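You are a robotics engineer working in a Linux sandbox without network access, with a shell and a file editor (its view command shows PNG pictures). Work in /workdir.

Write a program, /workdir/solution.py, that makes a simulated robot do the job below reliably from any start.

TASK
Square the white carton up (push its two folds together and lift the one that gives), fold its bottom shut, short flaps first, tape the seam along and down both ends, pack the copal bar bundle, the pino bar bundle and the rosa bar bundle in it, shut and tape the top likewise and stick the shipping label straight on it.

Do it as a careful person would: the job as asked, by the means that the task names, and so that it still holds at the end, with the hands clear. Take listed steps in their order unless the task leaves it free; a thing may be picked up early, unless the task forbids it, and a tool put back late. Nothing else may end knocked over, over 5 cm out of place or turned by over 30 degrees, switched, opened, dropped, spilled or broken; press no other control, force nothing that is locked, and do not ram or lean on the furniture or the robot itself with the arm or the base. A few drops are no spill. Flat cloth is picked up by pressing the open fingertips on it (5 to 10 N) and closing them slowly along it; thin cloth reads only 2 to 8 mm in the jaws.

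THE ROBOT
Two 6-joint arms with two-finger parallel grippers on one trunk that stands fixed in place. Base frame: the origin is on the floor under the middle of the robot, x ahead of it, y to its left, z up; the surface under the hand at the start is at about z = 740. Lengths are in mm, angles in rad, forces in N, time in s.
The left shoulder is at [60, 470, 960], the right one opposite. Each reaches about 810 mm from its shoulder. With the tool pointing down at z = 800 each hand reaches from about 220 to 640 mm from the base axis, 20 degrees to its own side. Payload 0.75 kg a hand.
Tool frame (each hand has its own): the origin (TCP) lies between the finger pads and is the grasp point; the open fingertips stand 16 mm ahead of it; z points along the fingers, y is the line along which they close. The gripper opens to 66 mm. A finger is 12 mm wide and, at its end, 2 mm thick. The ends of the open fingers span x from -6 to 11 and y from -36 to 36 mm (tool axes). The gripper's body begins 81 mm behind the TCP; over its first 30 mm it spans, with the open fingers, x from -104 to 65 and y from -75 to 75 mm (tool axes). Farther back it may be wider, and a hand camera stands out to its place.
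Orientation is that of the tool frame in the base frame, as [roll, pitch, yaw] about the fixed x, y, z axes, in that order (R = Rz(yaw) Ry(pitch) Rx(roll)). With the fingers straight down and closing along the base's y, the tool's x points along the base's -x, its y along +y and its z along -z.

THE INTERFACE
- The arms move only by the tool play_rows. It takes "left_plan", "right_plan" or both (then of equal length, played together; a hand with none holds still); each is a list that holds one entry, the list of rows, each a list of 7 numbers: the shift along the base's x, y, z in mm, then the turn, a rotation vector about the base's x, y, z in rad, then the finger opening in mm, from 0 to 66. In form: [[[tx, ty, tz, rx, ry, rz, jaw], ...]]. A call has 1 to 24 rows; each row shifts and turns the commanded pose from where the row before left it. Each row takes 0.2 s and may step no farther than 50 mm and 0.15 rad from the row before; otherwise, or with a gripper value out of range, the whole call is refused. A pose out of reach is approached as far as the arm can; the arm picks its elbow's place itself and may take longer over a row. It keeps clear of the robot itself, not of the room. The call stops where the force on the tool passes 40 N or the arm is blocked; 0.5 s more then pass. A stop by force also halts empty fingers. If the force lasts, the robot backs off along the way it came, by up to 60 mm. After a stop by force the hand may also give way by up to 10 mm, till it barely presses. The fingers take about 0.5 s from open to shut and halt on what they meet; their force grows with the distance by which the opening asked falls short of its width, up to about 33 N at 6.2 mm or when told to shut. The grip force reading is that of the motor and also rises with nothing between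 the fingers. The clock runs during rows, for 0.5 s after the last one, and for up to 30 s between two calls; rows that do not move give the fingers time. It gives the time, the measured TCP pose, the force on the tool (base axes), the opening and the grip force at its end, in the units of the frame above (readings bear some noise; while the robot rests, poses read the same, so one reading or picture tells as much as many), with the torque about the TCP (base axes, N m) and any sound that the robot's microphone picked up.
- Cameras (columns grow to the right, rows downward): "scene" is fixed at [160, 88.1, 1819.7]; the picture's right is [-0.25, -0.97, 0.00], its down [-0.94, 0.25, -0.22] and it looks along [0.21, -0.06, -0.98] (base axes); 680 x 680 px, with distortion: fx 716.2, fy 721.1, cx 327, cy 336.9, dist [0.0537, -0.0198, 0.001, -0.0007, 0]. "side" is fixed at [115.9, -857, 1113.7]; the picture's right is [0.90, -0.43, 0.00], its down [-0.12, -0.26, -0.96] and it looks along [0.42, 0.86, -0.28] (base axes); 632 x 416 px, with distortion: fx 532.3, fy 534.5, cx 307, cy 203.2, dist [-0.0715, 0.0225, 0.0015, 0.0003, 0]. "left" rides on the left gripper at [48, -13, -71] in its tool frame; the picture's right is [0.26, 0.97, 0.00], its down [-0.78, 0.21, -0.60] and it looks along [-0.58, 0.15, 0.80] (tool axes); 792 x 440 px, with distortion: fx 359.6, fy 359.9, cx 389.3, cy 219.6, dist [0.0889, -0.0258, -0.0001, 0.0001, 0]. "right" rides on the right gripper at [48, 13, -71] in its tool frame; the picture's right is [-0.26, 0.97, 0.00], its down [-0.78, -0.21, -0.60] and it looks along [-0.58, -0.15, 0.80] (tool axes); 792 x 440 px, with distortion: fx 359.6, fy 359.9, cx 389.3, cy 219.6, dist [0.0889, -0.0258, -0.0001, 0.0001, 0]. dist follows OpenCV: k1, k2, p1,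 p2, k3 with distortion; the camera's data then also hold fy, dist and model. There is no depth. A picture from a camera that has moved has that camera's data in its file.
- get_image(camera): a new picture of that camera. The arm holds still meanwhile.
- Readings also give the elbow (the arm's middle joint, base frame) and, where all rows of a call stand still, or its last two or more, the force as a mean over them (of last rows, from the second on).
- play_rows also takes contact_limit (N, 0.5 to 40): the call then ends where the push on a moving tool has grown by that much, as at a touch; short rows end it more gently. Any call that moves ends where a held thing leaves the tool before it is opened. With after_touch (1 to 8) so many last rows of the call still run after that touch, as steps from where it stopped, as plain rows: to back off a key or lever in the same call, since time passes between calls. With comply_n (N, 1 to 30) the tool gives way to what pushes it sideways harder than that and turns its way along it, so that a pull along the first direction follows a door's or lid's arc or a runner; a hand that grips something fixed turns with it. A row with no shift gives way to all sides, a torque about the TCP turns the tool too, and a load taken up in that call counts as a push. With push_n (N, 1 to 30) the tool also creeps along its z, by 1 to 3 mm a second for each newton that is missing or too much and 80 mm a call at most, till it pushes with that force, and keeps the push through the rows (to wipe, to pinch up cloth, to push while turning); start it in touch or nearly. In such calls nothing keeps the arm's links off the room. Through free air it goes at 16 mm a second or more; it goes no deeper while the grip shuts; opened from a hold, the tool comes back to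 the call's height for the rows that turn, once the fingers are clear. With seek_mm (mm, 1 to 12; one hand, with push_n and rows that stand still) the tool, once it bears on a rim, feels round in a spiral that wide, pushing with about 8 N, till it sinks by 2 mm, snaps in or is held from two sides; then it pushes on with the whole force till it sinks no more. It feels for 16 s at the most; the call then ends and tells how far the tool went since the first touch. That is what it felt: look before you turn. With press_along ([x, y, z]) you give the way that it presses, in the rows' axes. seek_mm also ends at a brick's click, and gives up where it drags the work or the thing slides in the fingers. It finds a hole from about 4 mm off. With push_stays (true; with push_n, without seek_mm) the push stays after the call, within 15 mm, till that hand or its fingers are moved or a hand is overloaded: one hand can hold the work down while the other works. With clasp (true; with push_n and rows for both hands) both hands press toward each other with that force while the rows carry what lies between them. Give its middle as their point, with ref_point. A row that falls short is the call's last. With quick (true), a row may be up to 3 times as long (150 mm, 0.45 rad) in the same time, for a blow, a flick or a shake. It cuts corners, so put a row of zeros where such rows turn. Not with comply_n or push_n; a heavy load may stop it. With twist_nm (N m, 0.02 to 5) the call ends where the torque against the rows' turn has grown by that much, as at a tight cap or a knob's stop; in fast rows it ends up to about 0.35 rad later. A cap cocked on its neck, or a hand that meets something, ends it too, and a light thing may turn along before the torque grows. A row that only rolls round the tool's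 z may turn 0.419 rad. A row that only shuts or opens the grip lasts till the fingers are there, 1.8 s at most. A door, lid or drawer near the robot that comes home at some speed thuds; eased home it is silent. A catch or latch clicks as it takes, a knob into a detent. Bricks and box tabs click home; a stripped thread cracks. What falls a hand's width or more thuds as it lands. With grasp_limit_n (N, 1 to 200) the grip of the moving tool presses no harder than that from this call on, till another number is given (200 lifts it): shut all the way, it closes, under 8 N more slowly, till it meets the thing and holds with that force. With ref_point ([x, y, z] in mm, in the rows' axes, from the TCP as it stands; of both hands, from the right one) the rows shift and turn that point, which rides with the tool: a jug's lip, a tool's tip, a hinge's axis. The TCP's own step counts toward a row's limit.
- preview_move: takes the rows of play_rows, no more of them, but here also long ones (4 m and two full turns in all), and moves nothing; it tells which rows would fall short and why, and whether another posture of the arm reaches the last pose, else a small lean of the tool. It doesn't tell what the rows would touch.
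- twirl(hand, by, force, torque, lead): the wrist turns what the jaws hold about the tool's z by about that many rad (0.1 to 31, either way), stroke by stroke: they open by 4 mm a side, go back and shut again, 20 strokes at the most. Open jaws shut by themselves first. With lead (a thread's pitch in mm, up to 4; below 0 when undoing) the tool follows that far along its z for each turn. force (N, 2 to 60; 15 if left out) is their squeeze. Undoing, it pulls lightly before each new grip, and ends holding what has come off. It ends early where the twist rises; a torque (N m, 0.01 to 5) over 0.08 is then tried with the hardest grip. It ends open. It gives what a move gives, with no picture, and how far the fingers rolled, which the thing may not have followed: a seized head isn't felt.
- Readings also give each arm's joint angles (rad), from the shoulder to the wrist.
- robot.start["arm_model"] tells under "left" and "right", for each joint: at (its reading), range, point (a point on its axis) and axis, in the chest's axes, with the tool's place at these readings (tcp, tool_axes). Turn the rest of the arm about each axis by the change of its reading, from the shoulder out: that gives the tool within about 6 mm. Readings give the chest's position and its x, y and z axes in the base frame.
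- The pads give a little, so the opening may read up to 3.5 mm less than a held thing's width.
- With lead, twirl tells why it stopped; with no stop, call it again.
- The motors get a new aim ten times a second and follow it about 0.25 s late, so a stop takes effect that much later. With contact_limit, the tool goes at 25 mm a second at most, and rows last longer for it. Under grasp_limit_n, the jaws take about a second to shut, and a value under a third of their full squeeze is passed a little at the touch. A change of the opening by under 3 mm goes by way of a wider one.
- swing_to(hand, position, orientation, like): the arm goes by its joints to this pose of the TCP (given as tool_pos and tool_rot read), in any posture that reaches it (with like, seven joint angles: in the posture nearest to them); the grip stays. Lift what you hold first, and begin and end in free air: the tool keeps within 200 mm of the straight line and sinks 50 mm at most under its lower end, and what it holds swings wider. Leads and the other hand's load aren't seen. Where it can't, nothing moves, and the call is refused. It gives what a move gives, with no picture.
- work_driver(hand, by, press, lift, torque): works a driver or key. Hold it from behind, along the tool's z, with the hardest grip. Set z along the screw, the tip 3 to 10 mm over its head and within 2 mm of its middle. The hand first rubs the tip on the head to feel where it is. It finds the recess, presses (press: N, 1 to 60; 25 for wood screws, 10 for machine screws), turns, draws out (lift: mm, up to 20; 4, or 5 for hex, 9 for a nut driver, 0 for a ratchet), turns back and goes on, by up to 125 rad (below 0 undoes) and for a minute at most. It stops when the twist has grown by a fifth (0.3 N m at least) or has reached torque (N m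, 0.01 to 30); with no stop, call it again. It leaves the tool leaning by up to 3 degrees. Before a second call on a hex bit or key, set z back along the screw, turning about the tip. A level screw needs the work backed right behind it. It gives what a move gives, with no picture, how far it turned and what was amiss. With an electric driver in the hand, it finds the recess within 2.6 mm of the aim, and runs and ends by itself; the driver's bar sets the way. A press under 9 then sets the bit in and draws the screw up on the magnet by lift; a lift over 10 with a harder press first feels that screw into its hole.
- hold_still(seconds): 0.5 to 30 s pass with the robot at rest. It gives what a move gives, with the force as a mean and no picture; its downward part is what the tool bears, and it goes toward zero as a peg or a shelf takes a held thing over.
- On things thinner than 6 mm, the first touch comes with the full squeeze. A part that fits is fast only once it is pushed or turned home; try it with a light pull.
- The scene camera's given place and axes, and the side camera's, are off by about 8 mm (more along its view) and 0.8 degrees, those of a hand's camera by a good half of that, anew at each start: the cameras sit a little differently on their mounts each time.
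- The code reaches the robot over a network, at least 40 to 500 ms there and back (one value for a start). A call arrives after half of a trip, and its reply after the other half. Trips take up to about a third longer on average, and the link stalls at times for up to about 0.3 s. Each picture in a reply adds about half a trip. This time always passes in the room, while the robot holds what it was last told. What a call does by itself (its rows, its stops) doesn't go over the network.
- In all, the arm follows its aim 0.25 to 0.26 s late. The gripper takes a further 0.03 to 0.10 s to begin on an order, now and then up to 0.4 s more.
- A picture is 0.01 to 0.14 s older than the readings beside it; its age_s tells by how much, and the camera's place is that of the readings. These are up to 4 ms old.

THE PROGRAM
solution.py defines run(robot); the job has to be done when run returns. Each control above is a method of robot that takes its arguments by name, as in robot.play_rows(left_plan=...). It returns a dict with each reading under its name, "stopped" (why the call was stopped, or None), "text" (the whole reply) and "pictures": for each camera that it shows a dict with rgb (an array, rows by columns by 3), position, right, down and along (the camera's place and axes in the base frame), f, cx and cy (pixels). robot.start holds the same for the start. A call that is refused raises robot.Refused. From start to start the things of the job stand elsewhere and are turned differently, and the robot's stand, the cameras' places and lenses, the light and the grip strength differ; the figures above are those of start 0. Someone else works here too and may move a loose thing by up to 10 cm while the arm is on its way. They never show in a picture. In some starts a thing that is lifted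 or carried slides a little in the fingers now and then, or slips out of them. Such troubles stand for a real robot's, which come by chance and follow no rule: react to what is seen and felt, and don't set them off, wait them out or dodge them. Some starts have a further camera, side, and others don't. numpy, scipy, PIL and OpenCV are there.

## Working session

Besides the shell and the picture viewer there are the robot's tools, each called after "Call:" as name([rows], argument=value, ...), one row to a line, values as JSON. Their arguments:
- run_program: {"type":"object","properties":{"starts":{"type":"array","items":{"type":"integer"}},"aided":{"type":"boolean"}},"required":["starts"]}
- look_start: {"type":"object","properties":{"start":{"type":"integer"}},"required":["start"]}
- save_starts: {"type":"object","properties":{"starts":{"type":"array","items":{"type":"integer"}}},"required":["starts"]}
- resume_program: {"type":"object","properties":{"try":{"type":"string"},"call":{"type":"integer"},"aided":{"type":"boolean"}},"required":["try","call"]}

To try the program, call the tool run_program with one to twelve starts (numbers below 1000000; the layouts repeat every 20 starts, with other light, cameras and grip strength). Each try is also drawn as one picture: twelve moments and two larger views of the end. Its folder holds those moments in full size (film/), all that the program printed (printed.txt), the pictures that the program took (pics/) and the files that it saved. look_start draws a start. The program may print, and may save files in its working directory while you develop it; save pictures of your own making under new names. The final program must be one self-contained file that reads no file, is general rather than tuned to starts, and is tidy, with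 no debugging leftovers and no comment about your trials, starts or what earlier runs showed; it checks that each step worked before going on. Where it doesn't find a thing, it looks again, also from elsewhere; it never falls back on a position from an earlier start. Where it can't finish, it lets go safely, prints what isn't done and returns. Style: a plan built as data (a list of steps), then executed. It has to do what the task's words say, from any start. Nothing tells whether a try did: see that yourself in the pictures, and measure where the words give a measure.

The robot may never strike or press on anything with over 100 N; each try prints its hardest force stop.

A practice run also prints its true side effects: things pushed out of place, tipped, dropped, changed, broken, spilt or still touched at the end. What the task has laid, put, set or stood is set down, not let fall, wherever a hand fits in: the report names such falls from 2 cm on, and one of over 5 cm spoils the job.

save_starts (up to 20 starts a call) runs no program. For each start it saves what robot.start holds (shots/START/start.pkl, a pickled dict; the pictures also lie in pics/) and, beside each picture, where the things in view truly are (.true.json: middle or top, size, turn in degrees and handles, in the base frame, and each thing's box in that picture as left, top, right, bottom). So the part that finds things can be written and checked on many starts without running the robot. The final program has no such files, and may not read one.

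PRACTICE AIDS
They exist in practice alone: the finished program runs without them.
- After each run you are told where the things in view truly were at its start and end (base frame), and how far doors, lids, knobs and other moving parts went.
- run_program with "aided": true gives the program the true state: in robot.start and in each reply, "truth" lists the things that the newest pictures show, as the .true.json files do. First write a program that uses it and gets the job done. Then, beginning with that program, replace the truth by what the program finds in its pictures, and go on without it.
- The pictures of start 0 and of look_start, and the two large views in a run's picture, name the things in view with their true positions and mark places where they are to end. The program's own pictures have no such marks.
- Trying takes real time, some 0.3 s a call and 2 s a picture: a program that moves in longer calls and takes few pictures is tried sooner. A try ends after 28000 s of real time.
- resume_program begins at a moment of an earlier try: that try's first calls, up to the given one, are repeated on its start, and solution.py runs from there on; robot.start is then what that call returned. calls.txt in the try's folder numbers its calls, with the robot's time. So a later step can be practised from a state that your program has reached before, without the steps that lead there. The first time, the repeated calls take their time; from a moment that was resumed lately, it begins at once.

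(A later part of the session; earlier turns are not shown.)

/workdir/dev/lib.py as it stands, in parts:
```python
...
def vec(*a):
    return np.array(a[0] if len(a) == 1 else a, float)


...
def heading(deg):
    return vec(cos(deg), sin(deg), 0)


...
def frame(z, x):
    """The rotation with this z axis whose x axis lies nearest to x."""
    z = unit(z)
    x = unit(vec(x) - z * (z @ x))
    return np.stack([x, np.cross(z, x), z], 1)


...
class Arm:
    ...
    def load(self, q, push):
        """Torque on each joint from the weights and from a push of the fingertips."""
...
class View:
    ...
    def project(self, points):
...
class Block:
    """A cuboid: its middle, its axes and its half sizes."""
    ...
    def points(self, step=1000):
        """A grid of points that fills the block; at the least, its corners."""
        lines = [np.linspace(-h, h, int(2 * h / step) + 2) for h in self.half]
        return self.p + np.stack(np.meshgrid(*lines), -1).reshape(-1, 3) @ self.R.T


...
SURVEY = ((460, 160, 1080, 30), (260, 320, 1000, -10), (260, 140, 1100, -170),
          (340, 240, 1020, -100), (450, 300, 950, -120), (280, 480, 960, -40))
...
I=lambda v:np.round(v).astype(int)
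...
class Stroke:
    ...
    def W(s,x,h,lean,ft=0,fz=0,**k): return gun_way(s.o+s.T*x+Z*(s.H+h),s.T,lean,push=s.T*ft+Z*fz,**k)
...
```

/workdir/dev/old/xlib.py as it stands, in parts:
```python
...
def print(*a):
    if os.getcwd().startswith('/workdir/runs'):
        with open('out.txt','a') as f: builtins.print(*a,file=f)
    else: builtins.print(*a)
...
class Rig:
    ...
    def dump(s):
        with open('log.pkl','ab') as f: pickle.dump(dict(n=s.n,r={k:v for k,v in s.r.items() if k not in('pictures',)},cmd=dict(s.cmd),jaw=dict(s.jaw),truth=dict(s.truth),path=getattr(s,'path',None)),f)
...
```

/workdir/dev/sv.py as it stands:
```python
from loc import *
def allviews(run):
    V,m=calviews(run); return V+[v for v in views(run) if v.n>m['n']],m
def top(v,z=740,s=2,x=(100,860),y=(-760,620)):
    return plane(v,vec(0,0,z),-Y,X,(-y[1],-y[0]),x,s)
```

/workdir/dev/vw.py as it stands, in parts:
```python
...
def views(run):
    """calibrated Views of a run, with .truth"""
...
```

View /workdir/v/a.jpg

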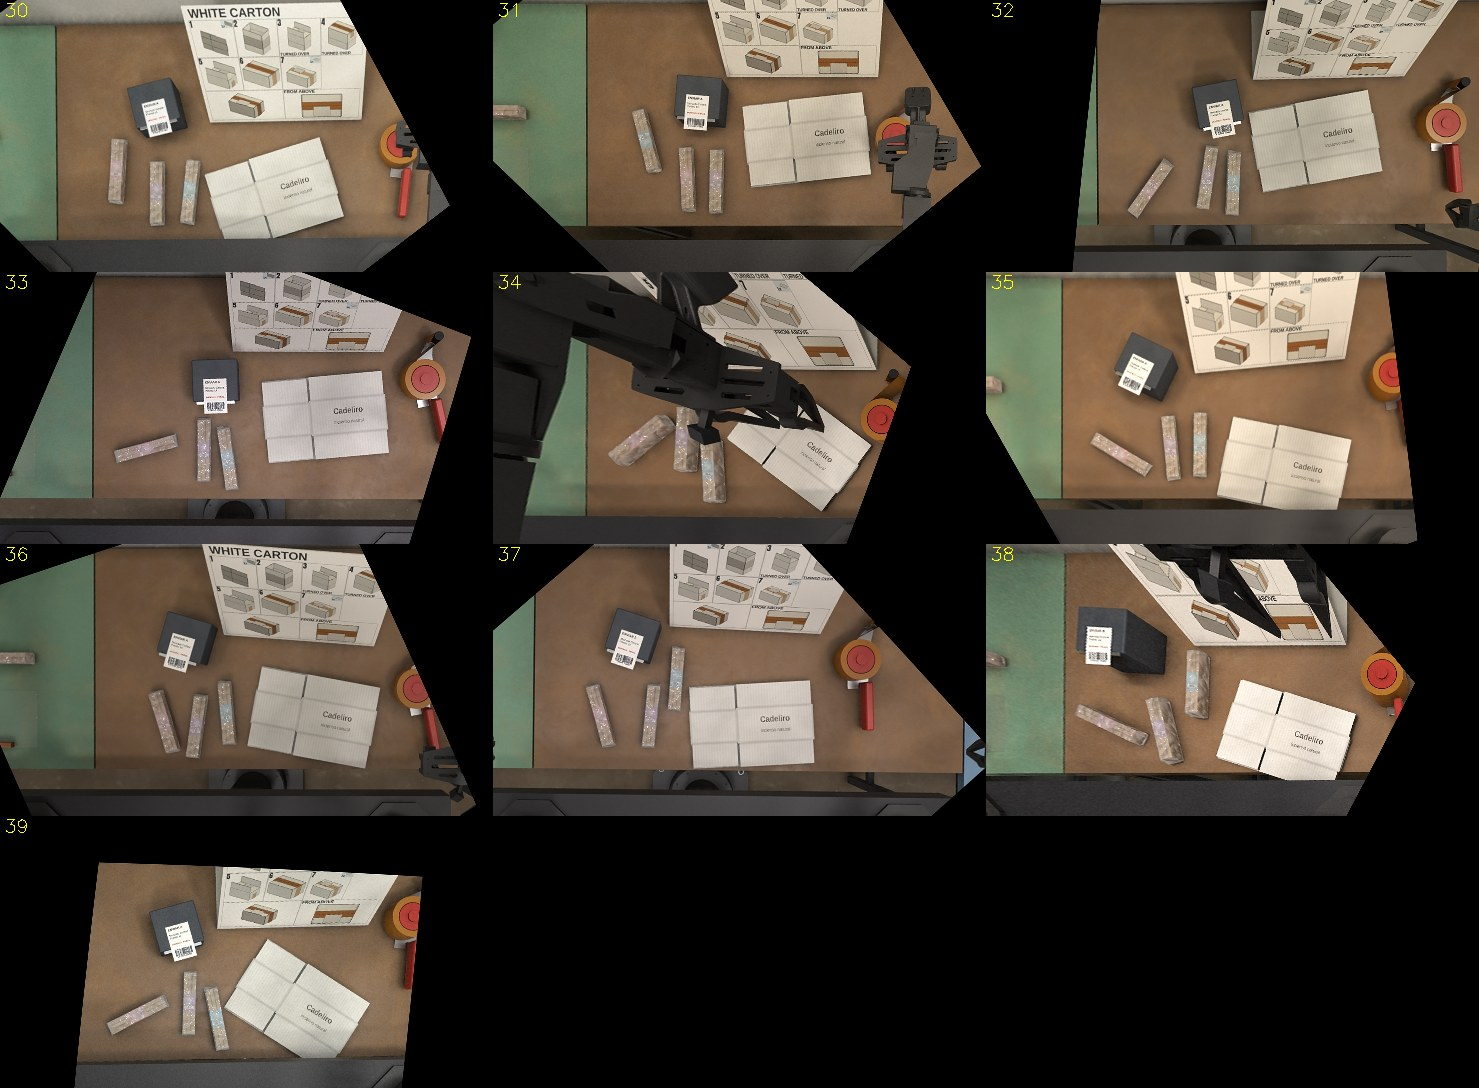

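```bash
cd /workdir/dev
python3 - <<'EOF'
from sv import *
D={}
for s in range(20,40):
    V,m=allviews(f'05{8+s//30}_start{s}'); T=V[-1].truth; D[s]=(V,m)
    f=lambda k:(' '.join(str(int(x)) for x in (*T[k]['centre'][:2],T[k]['yaw'])) if k in T else '-')
    print(s,'C',f('white carton'),'|F',f('label feeder'),'|G',f('red tape gun'),'|L',f('leaflet'),'|cam',I(V[12].p),I(V[13].p))
print(T['leaflet'],T['red tape gun'],[k for k in T if 'flap' not in k and 'wall' not in k])
pickle.dump(D,open('/tmp/survey.pkl','wb'))
V=D[23][0]; W=D[34][0]
out([v.rgb for v in V[14:]+W[14:]],2,.9)
EOF
```

```text
20 C 482 -105 -108 |F 539 131 -88 |G 424 -430 15 |L 724 -223 -90 |cam [ 198  105 1832] [-217  660 1243]
21 C 391 -100 -114 |F 581 177 -104 |G 433 -469 -14 |L 663 -128 -93 |cam [-125  -99 2035] [  59 -773 1163]
22 C 399 -104 -87 |F 510 113 -87 |G 468 -477 -10 |L 684 -141 -90 |cam [ 136  181 1735] [-276  533 1188]
23 C 261 -123 -86 |F 504 143 -52 |G 414 -543 11 |L 666 -202 -92 |cam [ 114   -7 1817] [ 200 -891 1088]
24 C 377 -93 -88 |F 507 195 -72 |G 466 -473 -3 |L 627 -122 -86 |cam [  52    7 1748] [  -56 -1105  1265]
25 C 458 -217 -88 |F 664 54 -96 |G 469 -537 4 |L - |cam [ 229 -220 1764] [   61 -1270  1116]
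26 C 298 -111 -95 |F 524 188 -78 |G 390 -448 17 |L 674 -169 -92 |cam [ -82 -113 2059] [ 151  707 1251]
27 C 430 -221 -87 |F 574 116 -81 |G 466 -531 1 |L 701 -202 -98 |cam [ 204    3 1768] [  52 -858 1273]
28 C 410 -164 -118 |F 651 125 -105 |G 476 -505 29 |L 757 -231 -90 |cam [ 234  112 1756] [  68  731 1144]
29 C 371 -207 -60 |F 575 45 -89 |G 390 -577 30 |L 684 -241 -90 |cam [  73 -217 1717] [ 208 -950 1077]
30 C 293 -84 -73 |F 537 162 -77 |G 397 -496 -7 |L 614 -179 -89 |cam [ -27 -280 2051] [ 650 1043 1358]
31 C 455 -188 -84 |F 552 29 -95 |G 421 -509 6 |L 734 -241 -90 |cam [  74 -371 2066] [   49 -1228  1261]
32 C 446 -233 -80 |F 553 -24 -79 |G 468 -642 4 |L 730 -334 -89 |cam [ 445   50 1816] [ -29 -891 1209]
33 C 449 -223 -85 |F 548 11 -88 |G 524 -564 13 |L 734 -241 -90 |cam [ 463 -108 1815] [  76 -895 1195]
34 C 423 -187 -127 |F 570 51 -94 |G 398 -510 15 |L 684 -241 -90 |cam [ 181 -804 1394] [-724  957 1576]
35 C 321 -147 -102 |F 565 161 -116 |G 513 -514 12 |L 690 -163 -84 |cam [  23 -128 1722] [ 197 -874 1123]
36 C 384 -191 -100 |F 581 86 -106 |G 417 -545 11 |L 682 -221 -94 |cam [ 446 -228 1745] [  42 -869 1048]
37 C 350 -34 -86 |F 585 228 -108 |G 496 -388 2 |L 714 -82 -92 |cam [ 402  103 1769] [  85  808 1173]
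38 C 342 -158 -108 |F 551 181 -94 |G 421 -516 8 |L 670 -174 -90 |cam [  39 -723 1350] [  78 1079 1356]
39 C 356 -160 -124 |F 526 113 -75 |G 513 -518 -6 |L 635 -206 -89 |cam [ 296  106 1752] [   86 -1155  1344]
{'name': 'leaflet', 'centre': [635.0, -206.0, 873.0], 'size': [420.0, 193.0, 265.0], 'yaw': -89.0, 'tilt': 0, 'foot_top_z': [740.0, 1005.0], 'n': 24} {'name': 'red tape gun', 'centre': [513.0, -518.0, 769.0], 'size': [307.0, 125.0, 58.0], 'yaw': -6.0, 'tilt': 0, 'foot_top_z': [740.0, 798.0], 'handles': [[418.0, -526.0, 769.0]], 'n': 33} ['white carton', 'copal bar bundle', 'inside', 'pino bar bundle', 'rosa bar bundle', 'shipping label', 'label feeder', 'leaflet', 'red tape gun', 'clear sliding lid', 'canela bar bundle']
```

View /workdir/v/a.jpg

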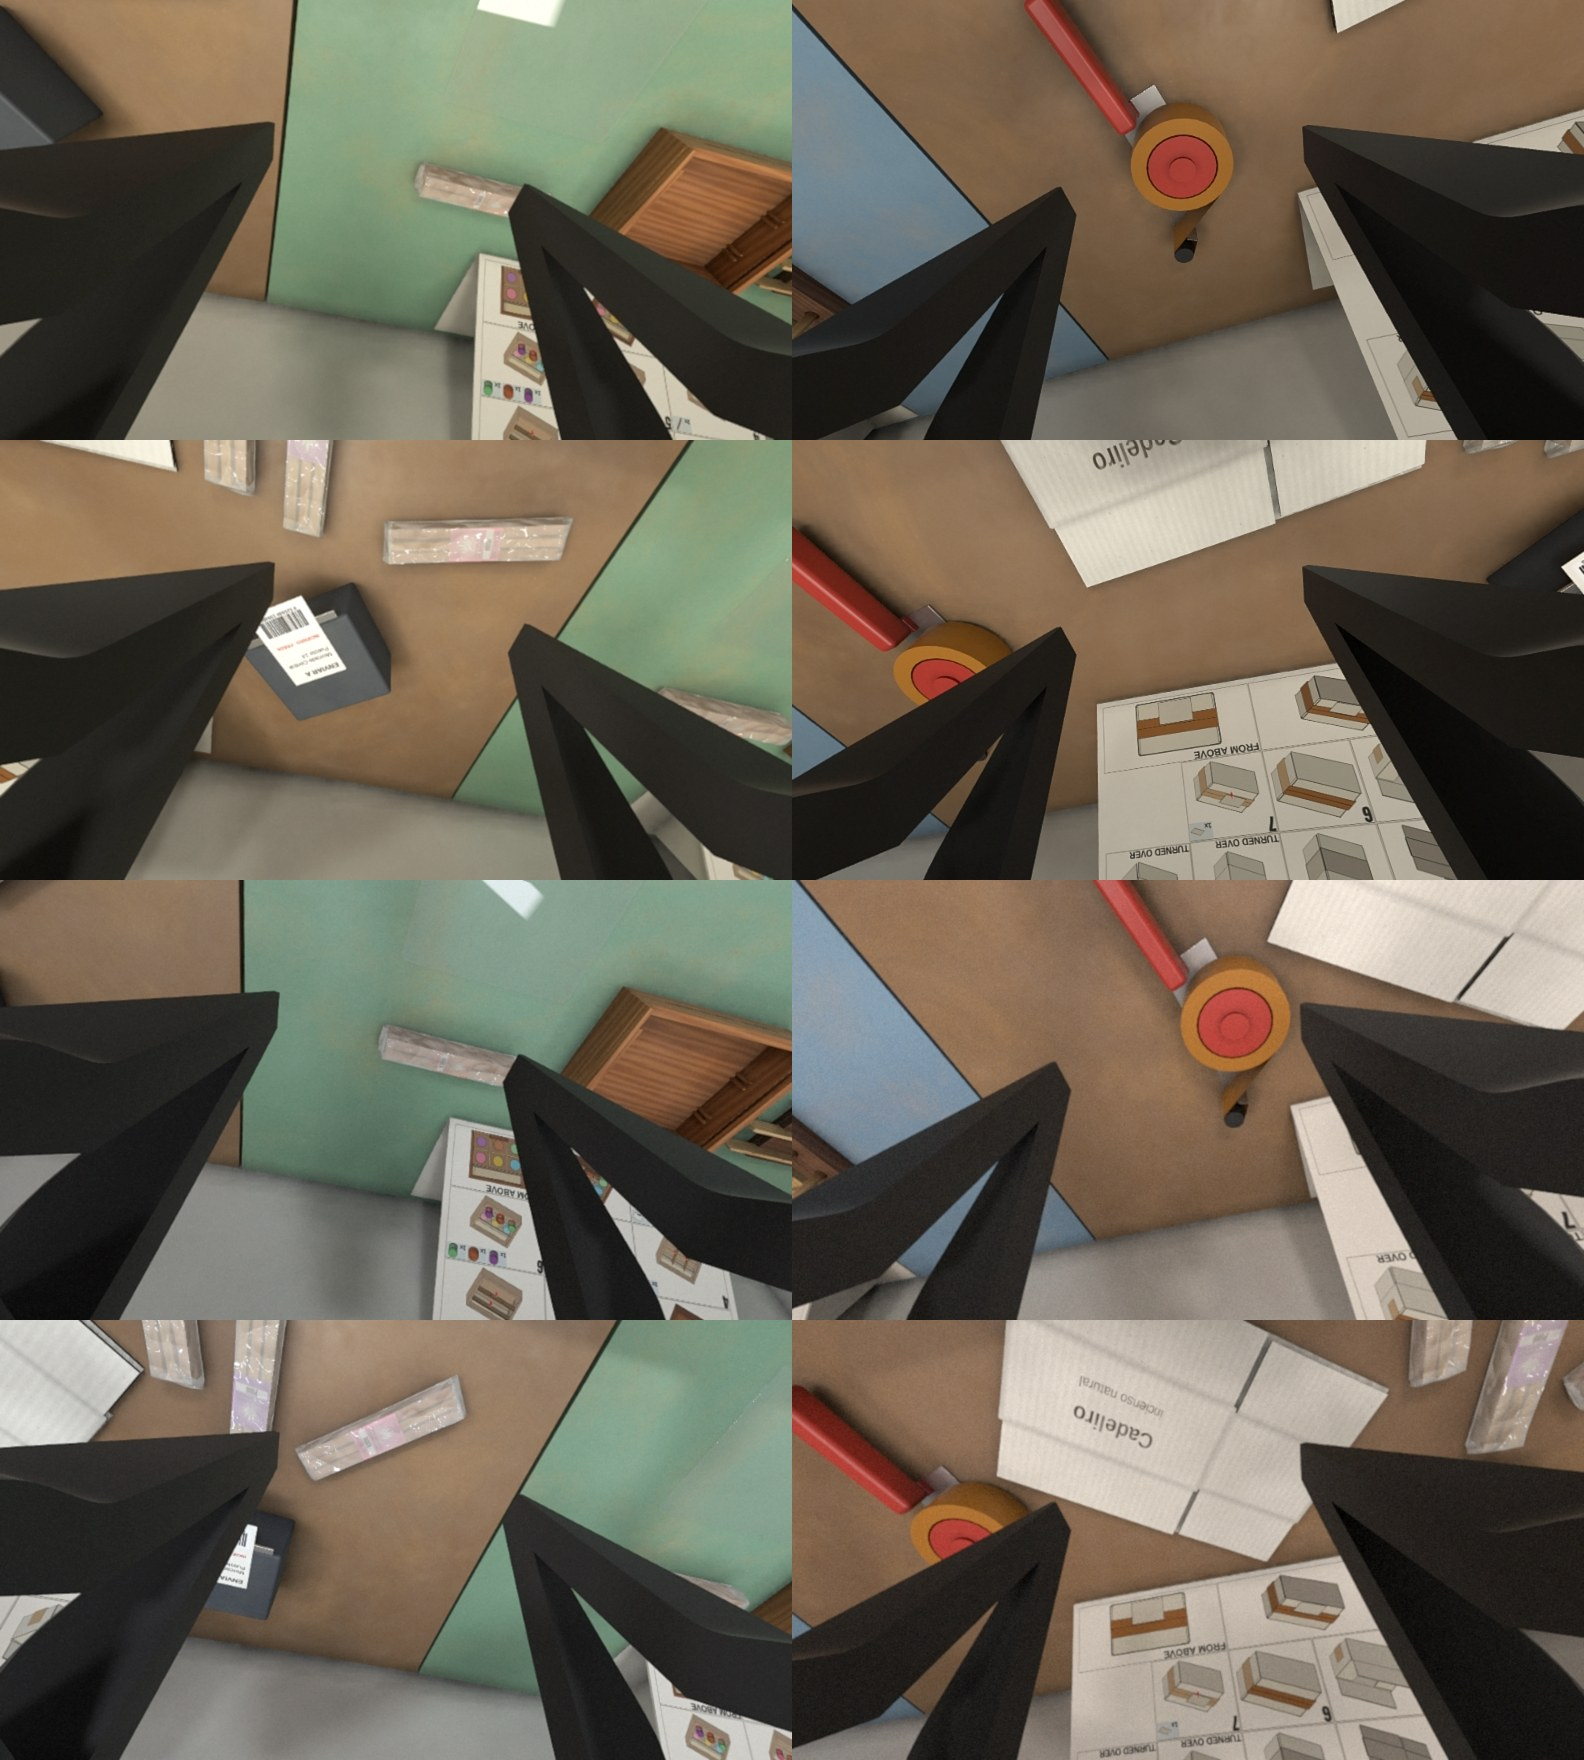

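```bash
cd /workdir/dev; python3 - <<'EOF'
from sv import *
np.set_printoptions(precision=2)
D=pickle.load(open('/tmp/survey.pkl','rb'))
def col(v,P):
    uv=I(v.project(P)); h,w=v.rgb.shape[:2]; ok=(uv>2).all(1)&(uv[:,0]<w-2)&(uv[:,1]<h-2)&((P-v.p)@v.R[:,2]>10)
    if v.arm: ok&=uv[:,1]<150
    if ok.mean()<.5: return None
    return np.median(v.rgb[uv[ok,1],uv[ok,0]],0)+1.
S={}
for s,(V,m) in D.items():
    T=V[-1].truth
    def pts(k,c,half):
        t=T[k]; return Block(vec(t['centre'])+frame(Z,heading(t['yaw']))@vec(c),frame(Z,heading(t['yaw'])),half).points(5)
    reg=dict(card=pts('white carton',(60,30,8),(120,50,0)),table=pts('label feeder',(-130,-20,-37),(30,60,0)),table2=pts('red tape gun',(0,-110,-29),(60,25,0)),feeder=pts('label feeder',(0,35,37),(40,12,0)),red=pts('red tape gun',(36,10,27),(12,12,0)),
      copal=pts('copal bar bundle',(0,0,12),(7,12,0)),pino=pts('pino bar bundle',(0,0,12),(7,12,0)),rosa=pts('rosa bar bundle',(0,0,12),(7,12,0)),wrap=pts('pino bar bundle',(0,55,12),(7,12,0)))
    for cam in('scene','side','left','right'):
        W=[v for v in V[:14] if v.name==cam]; px=np.concatenate([v.rgb[::4,::4].reshape(-1,3) for v in W]).astype(float); k=px.min(1); lo,hi=np.percentile(k,(94,99)); white=px[(k>=lo)&(k<=hi)].mean(0)
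        S.setdefault((cam[:2] in('le','ri') and 'hand' or cam,'white'),[]).append(white)
        for v in V:
            if v.name==cam:
                for k,P in reg.items():
                    c=col(v,P)
                    if c is not None: c=c/white; S.setdefault((cam[:2] in('le','ri') and 'hand' or cam,k),[]).append([c[0],c[1]/c[0],c[2]/c[0]])
for k in sorted(S,key=lambda k:k[::-1]):
    if k[0]!='side' or k[1] in('white','card','table'): print(k,len(S[k]),*np.percentile(S[k],(10,50,90),axis=0).T)
V=D[23][0]; out([cv2.resize(v.rgb,None,fx=.5,fy=.5) for v in V[:12]+V[13:14]],4,.9)
EOF
```

```text
('hand', 'card') 135 [0.87 0.97 1.02] [0.99 1.   1.01] [0.98 1.   1.01]
('scene', 'card') 20 [0.9  0.95 1.  ] [1.   1.   1.01] [0.99 1.   1.  ]
('side', 'card') 20 [0.92 1.01 1.11] [1.   1.   1.01] [0.99 1.   1.01]
('hand', 'copal') 113 [0.67 0.77 0.84] [1.05 1.08 1.1 ] [1.05 1.12 1.16]
('scene', 'copal') 20 [0.76 0.79 0.81] [1.07 1.08 1.1 ] [1.11 1.14 1.16]
('hand', 'feeder') 84 [0.26 0.3  0.33] [1.   1.07 1.09] [0.99 1.17 1.2 ]
('scene', 'feeder') 20 [0.31 0.34 0.36] [1.04 1.06 1.07] [1.14 1.17 1.18]
('hand', 'pino') 77 [0.7  0.8  0.89] [0.92 0.95 0.97] [0.97 1.03 1.04]
('scene', 'pino') 20 [0.78 0.81 0.84] [0.93 0.95 0.96] [1.02 1.04 1.05]
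('hand', 'red') 79 [0.46 0.76 0.85] [0.34 0.4  0.87] [0.3  0.36 0.78]
('scene', 'red') 17 [0.62 0.8  0.88] [0.35 0.42 0.62] [0.33 0.41 0.62]
('hand', 'rosa') 53 [0.72 0.83 0.94] [0.88 0.91 0.93] [0.9  0.95 0.97]
('scene', 'rosa') 20 [0.81 0.83 0.89] [0.89 0.91 0.92] [0.94 0.95 0.96]
('hand', 'table') 93 [0.2  0.56 0.64] [0.79 0.81 1.01] [0.61 0.64 1.08]
('scene', 'table') 20 [0.56 0.58 0.61] [0.79 0.81 0.84] [0.62 0.65 0.72]
('side', 'table') 20 [0.22 0.58 0.68] [0.79 0.8  1.03] [0.61 0.64 1.12]
('hand', 'table2') 71 [0.45 0.52 0.79] [0.37 0.62 0.78] [0.26 0.31 0.59]
('scene', 'table2') 9 [0.36 0.61 0.67] [0.81 0.81 0.99] [0.64 0.65 1.01]
('hand', 'white') 40 [200.22 230.72 252.33] [192.71 221.06 250.39] [175.46 203.4  239.62]
('scene', 'white') 20 [194.58 216.48 248.1 ] [187.47 209.91 237.6 ] [169.08 195.44 220.4 ]
('side', 'white') 20 [192.87 209.91 231.01] [184.98 201.24 230.84] [170.02 182.6  212.37]
('hand', 'wrap') 105 [0.66 0.74 0.82] [0.92 0.93 0.95] [0.85 0.88 0.9 ]
('scene', 'wrap') 20 [0.73 0.77 0.8 ] [0.92 0.93 0.94] [0.86 0.87 0.89]
```

View /workdir/v/a.jpg

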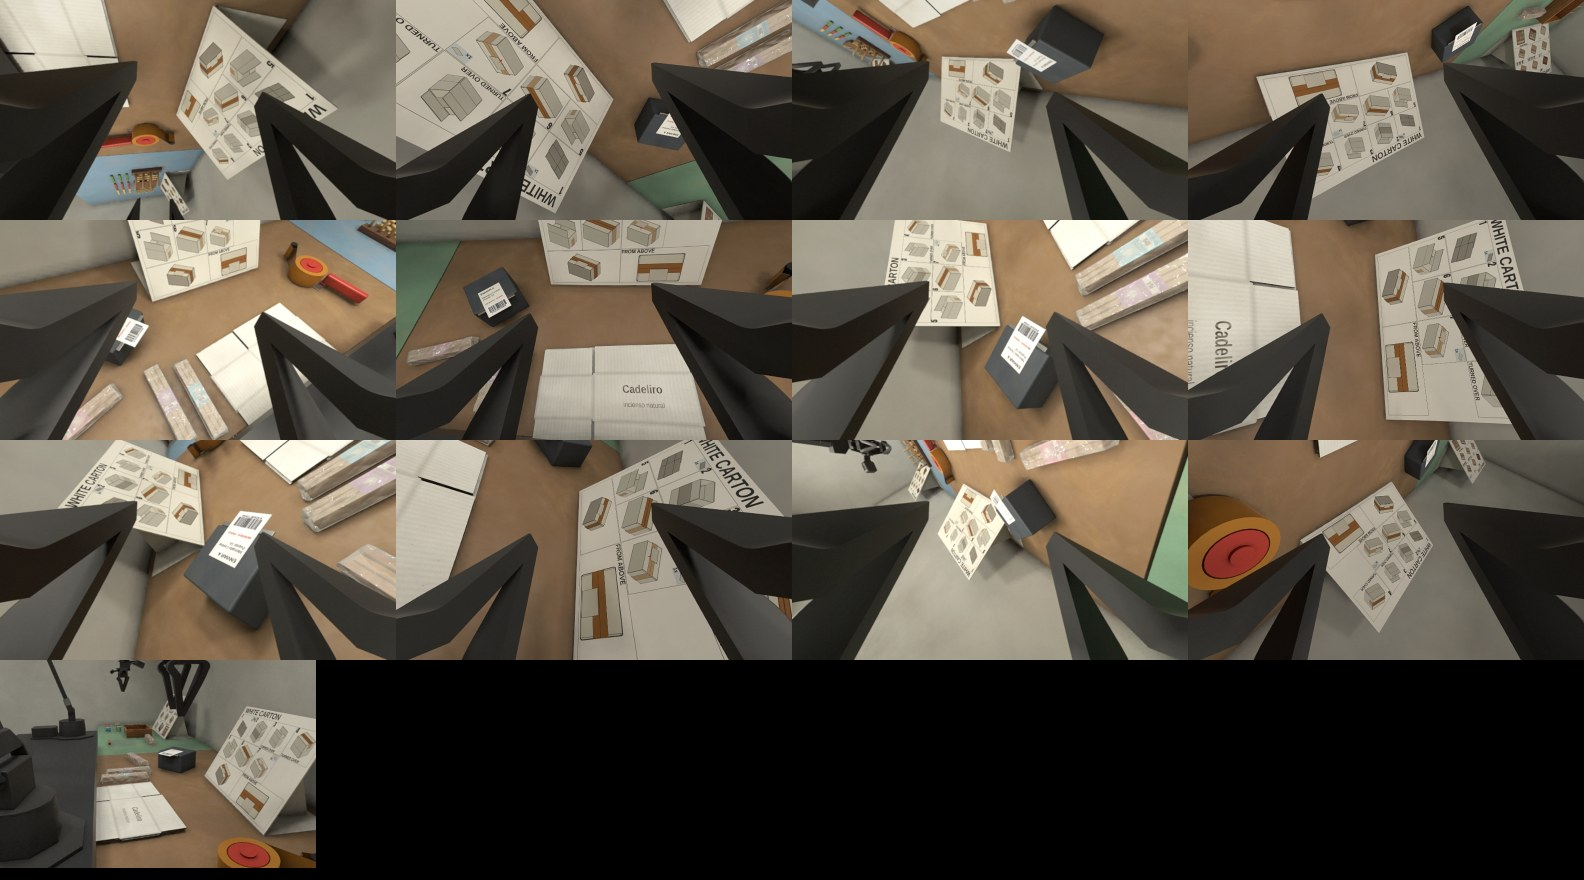

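```bash
cd /workdir/dev; for r in 038 039 040 041 042 043 044 047 048 049 050 051 052 053 054 055 056 057 031 030 026; do echo -n "$r: "; ls ../runs/${r}_start4/pics | grep png | grep -v '^000' | sed 's/.png//' | tr '\n' ' '; echo; done; python3 - <<'EOF'
from sv import *
ims=[]
for r in('037','038','039','040','041','042','043','044'):
    try: V=views(r)
    except Exception as e: continue
    for v in V:
        if v.arms['right']['carried'][0]>0 and v.name in('right','left'): im=cv2.resize(v.rgb,None,fx=.6,fy=.6); cv2.putText(im,v.file[14:],(4,16),0,.5,(255,255,0),1); ims.append(im)
print(len(ims)); out(ims[-9:],3,.9)
EOF
```

```text
038: 183_side 185_right 203_side 205_side 215_left 220_right 
039: 238_left 244_right 
040: 183_side 185_right 194_right 195_left 233_left 237_right 
041: 183_side 185_right 
042: 183_side 185_right 227_left 232_right 
043: 183_side 185_right 219_left 224_right 
044: 183_side 185_right 222_left 226_right 
047: 183_side 185_right 
048: 
049: 230_right 
050: 225_right 
051: 
052: 251_left 258_left 
053: 
054: 251_left 258_left 265_left 268_left 275_left 
055: 251_left 258_left 265_left 268_left 275_left 282_left 286_left 288_left 301_side 312_right 
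056: 251_left 258_left 265_left 268_left 275_left 278_left 280_left 294_side 304_right 336_left 338_left 340_side 342_side 343_left 347_left 
057: 216_left 218_left 220_side 222_side 223_left 228_left 230_right 233_left 238_right 239_scene 
031: 157_scene 167_side 169_scene 178_scene 179_left 180_side 
030: 150_scene 156_scene 164_scene 
026: 
2ls: cannot access '../runs/048_start4/pics': No such file or directory
ls: cannot access '../runs/051_start4/pics': No such file or directory
ls: cannot access '../runs/053_start4/pics': No such file or directory
ls: cannot access '../runs/026_start4/pics': No such file or directory
```

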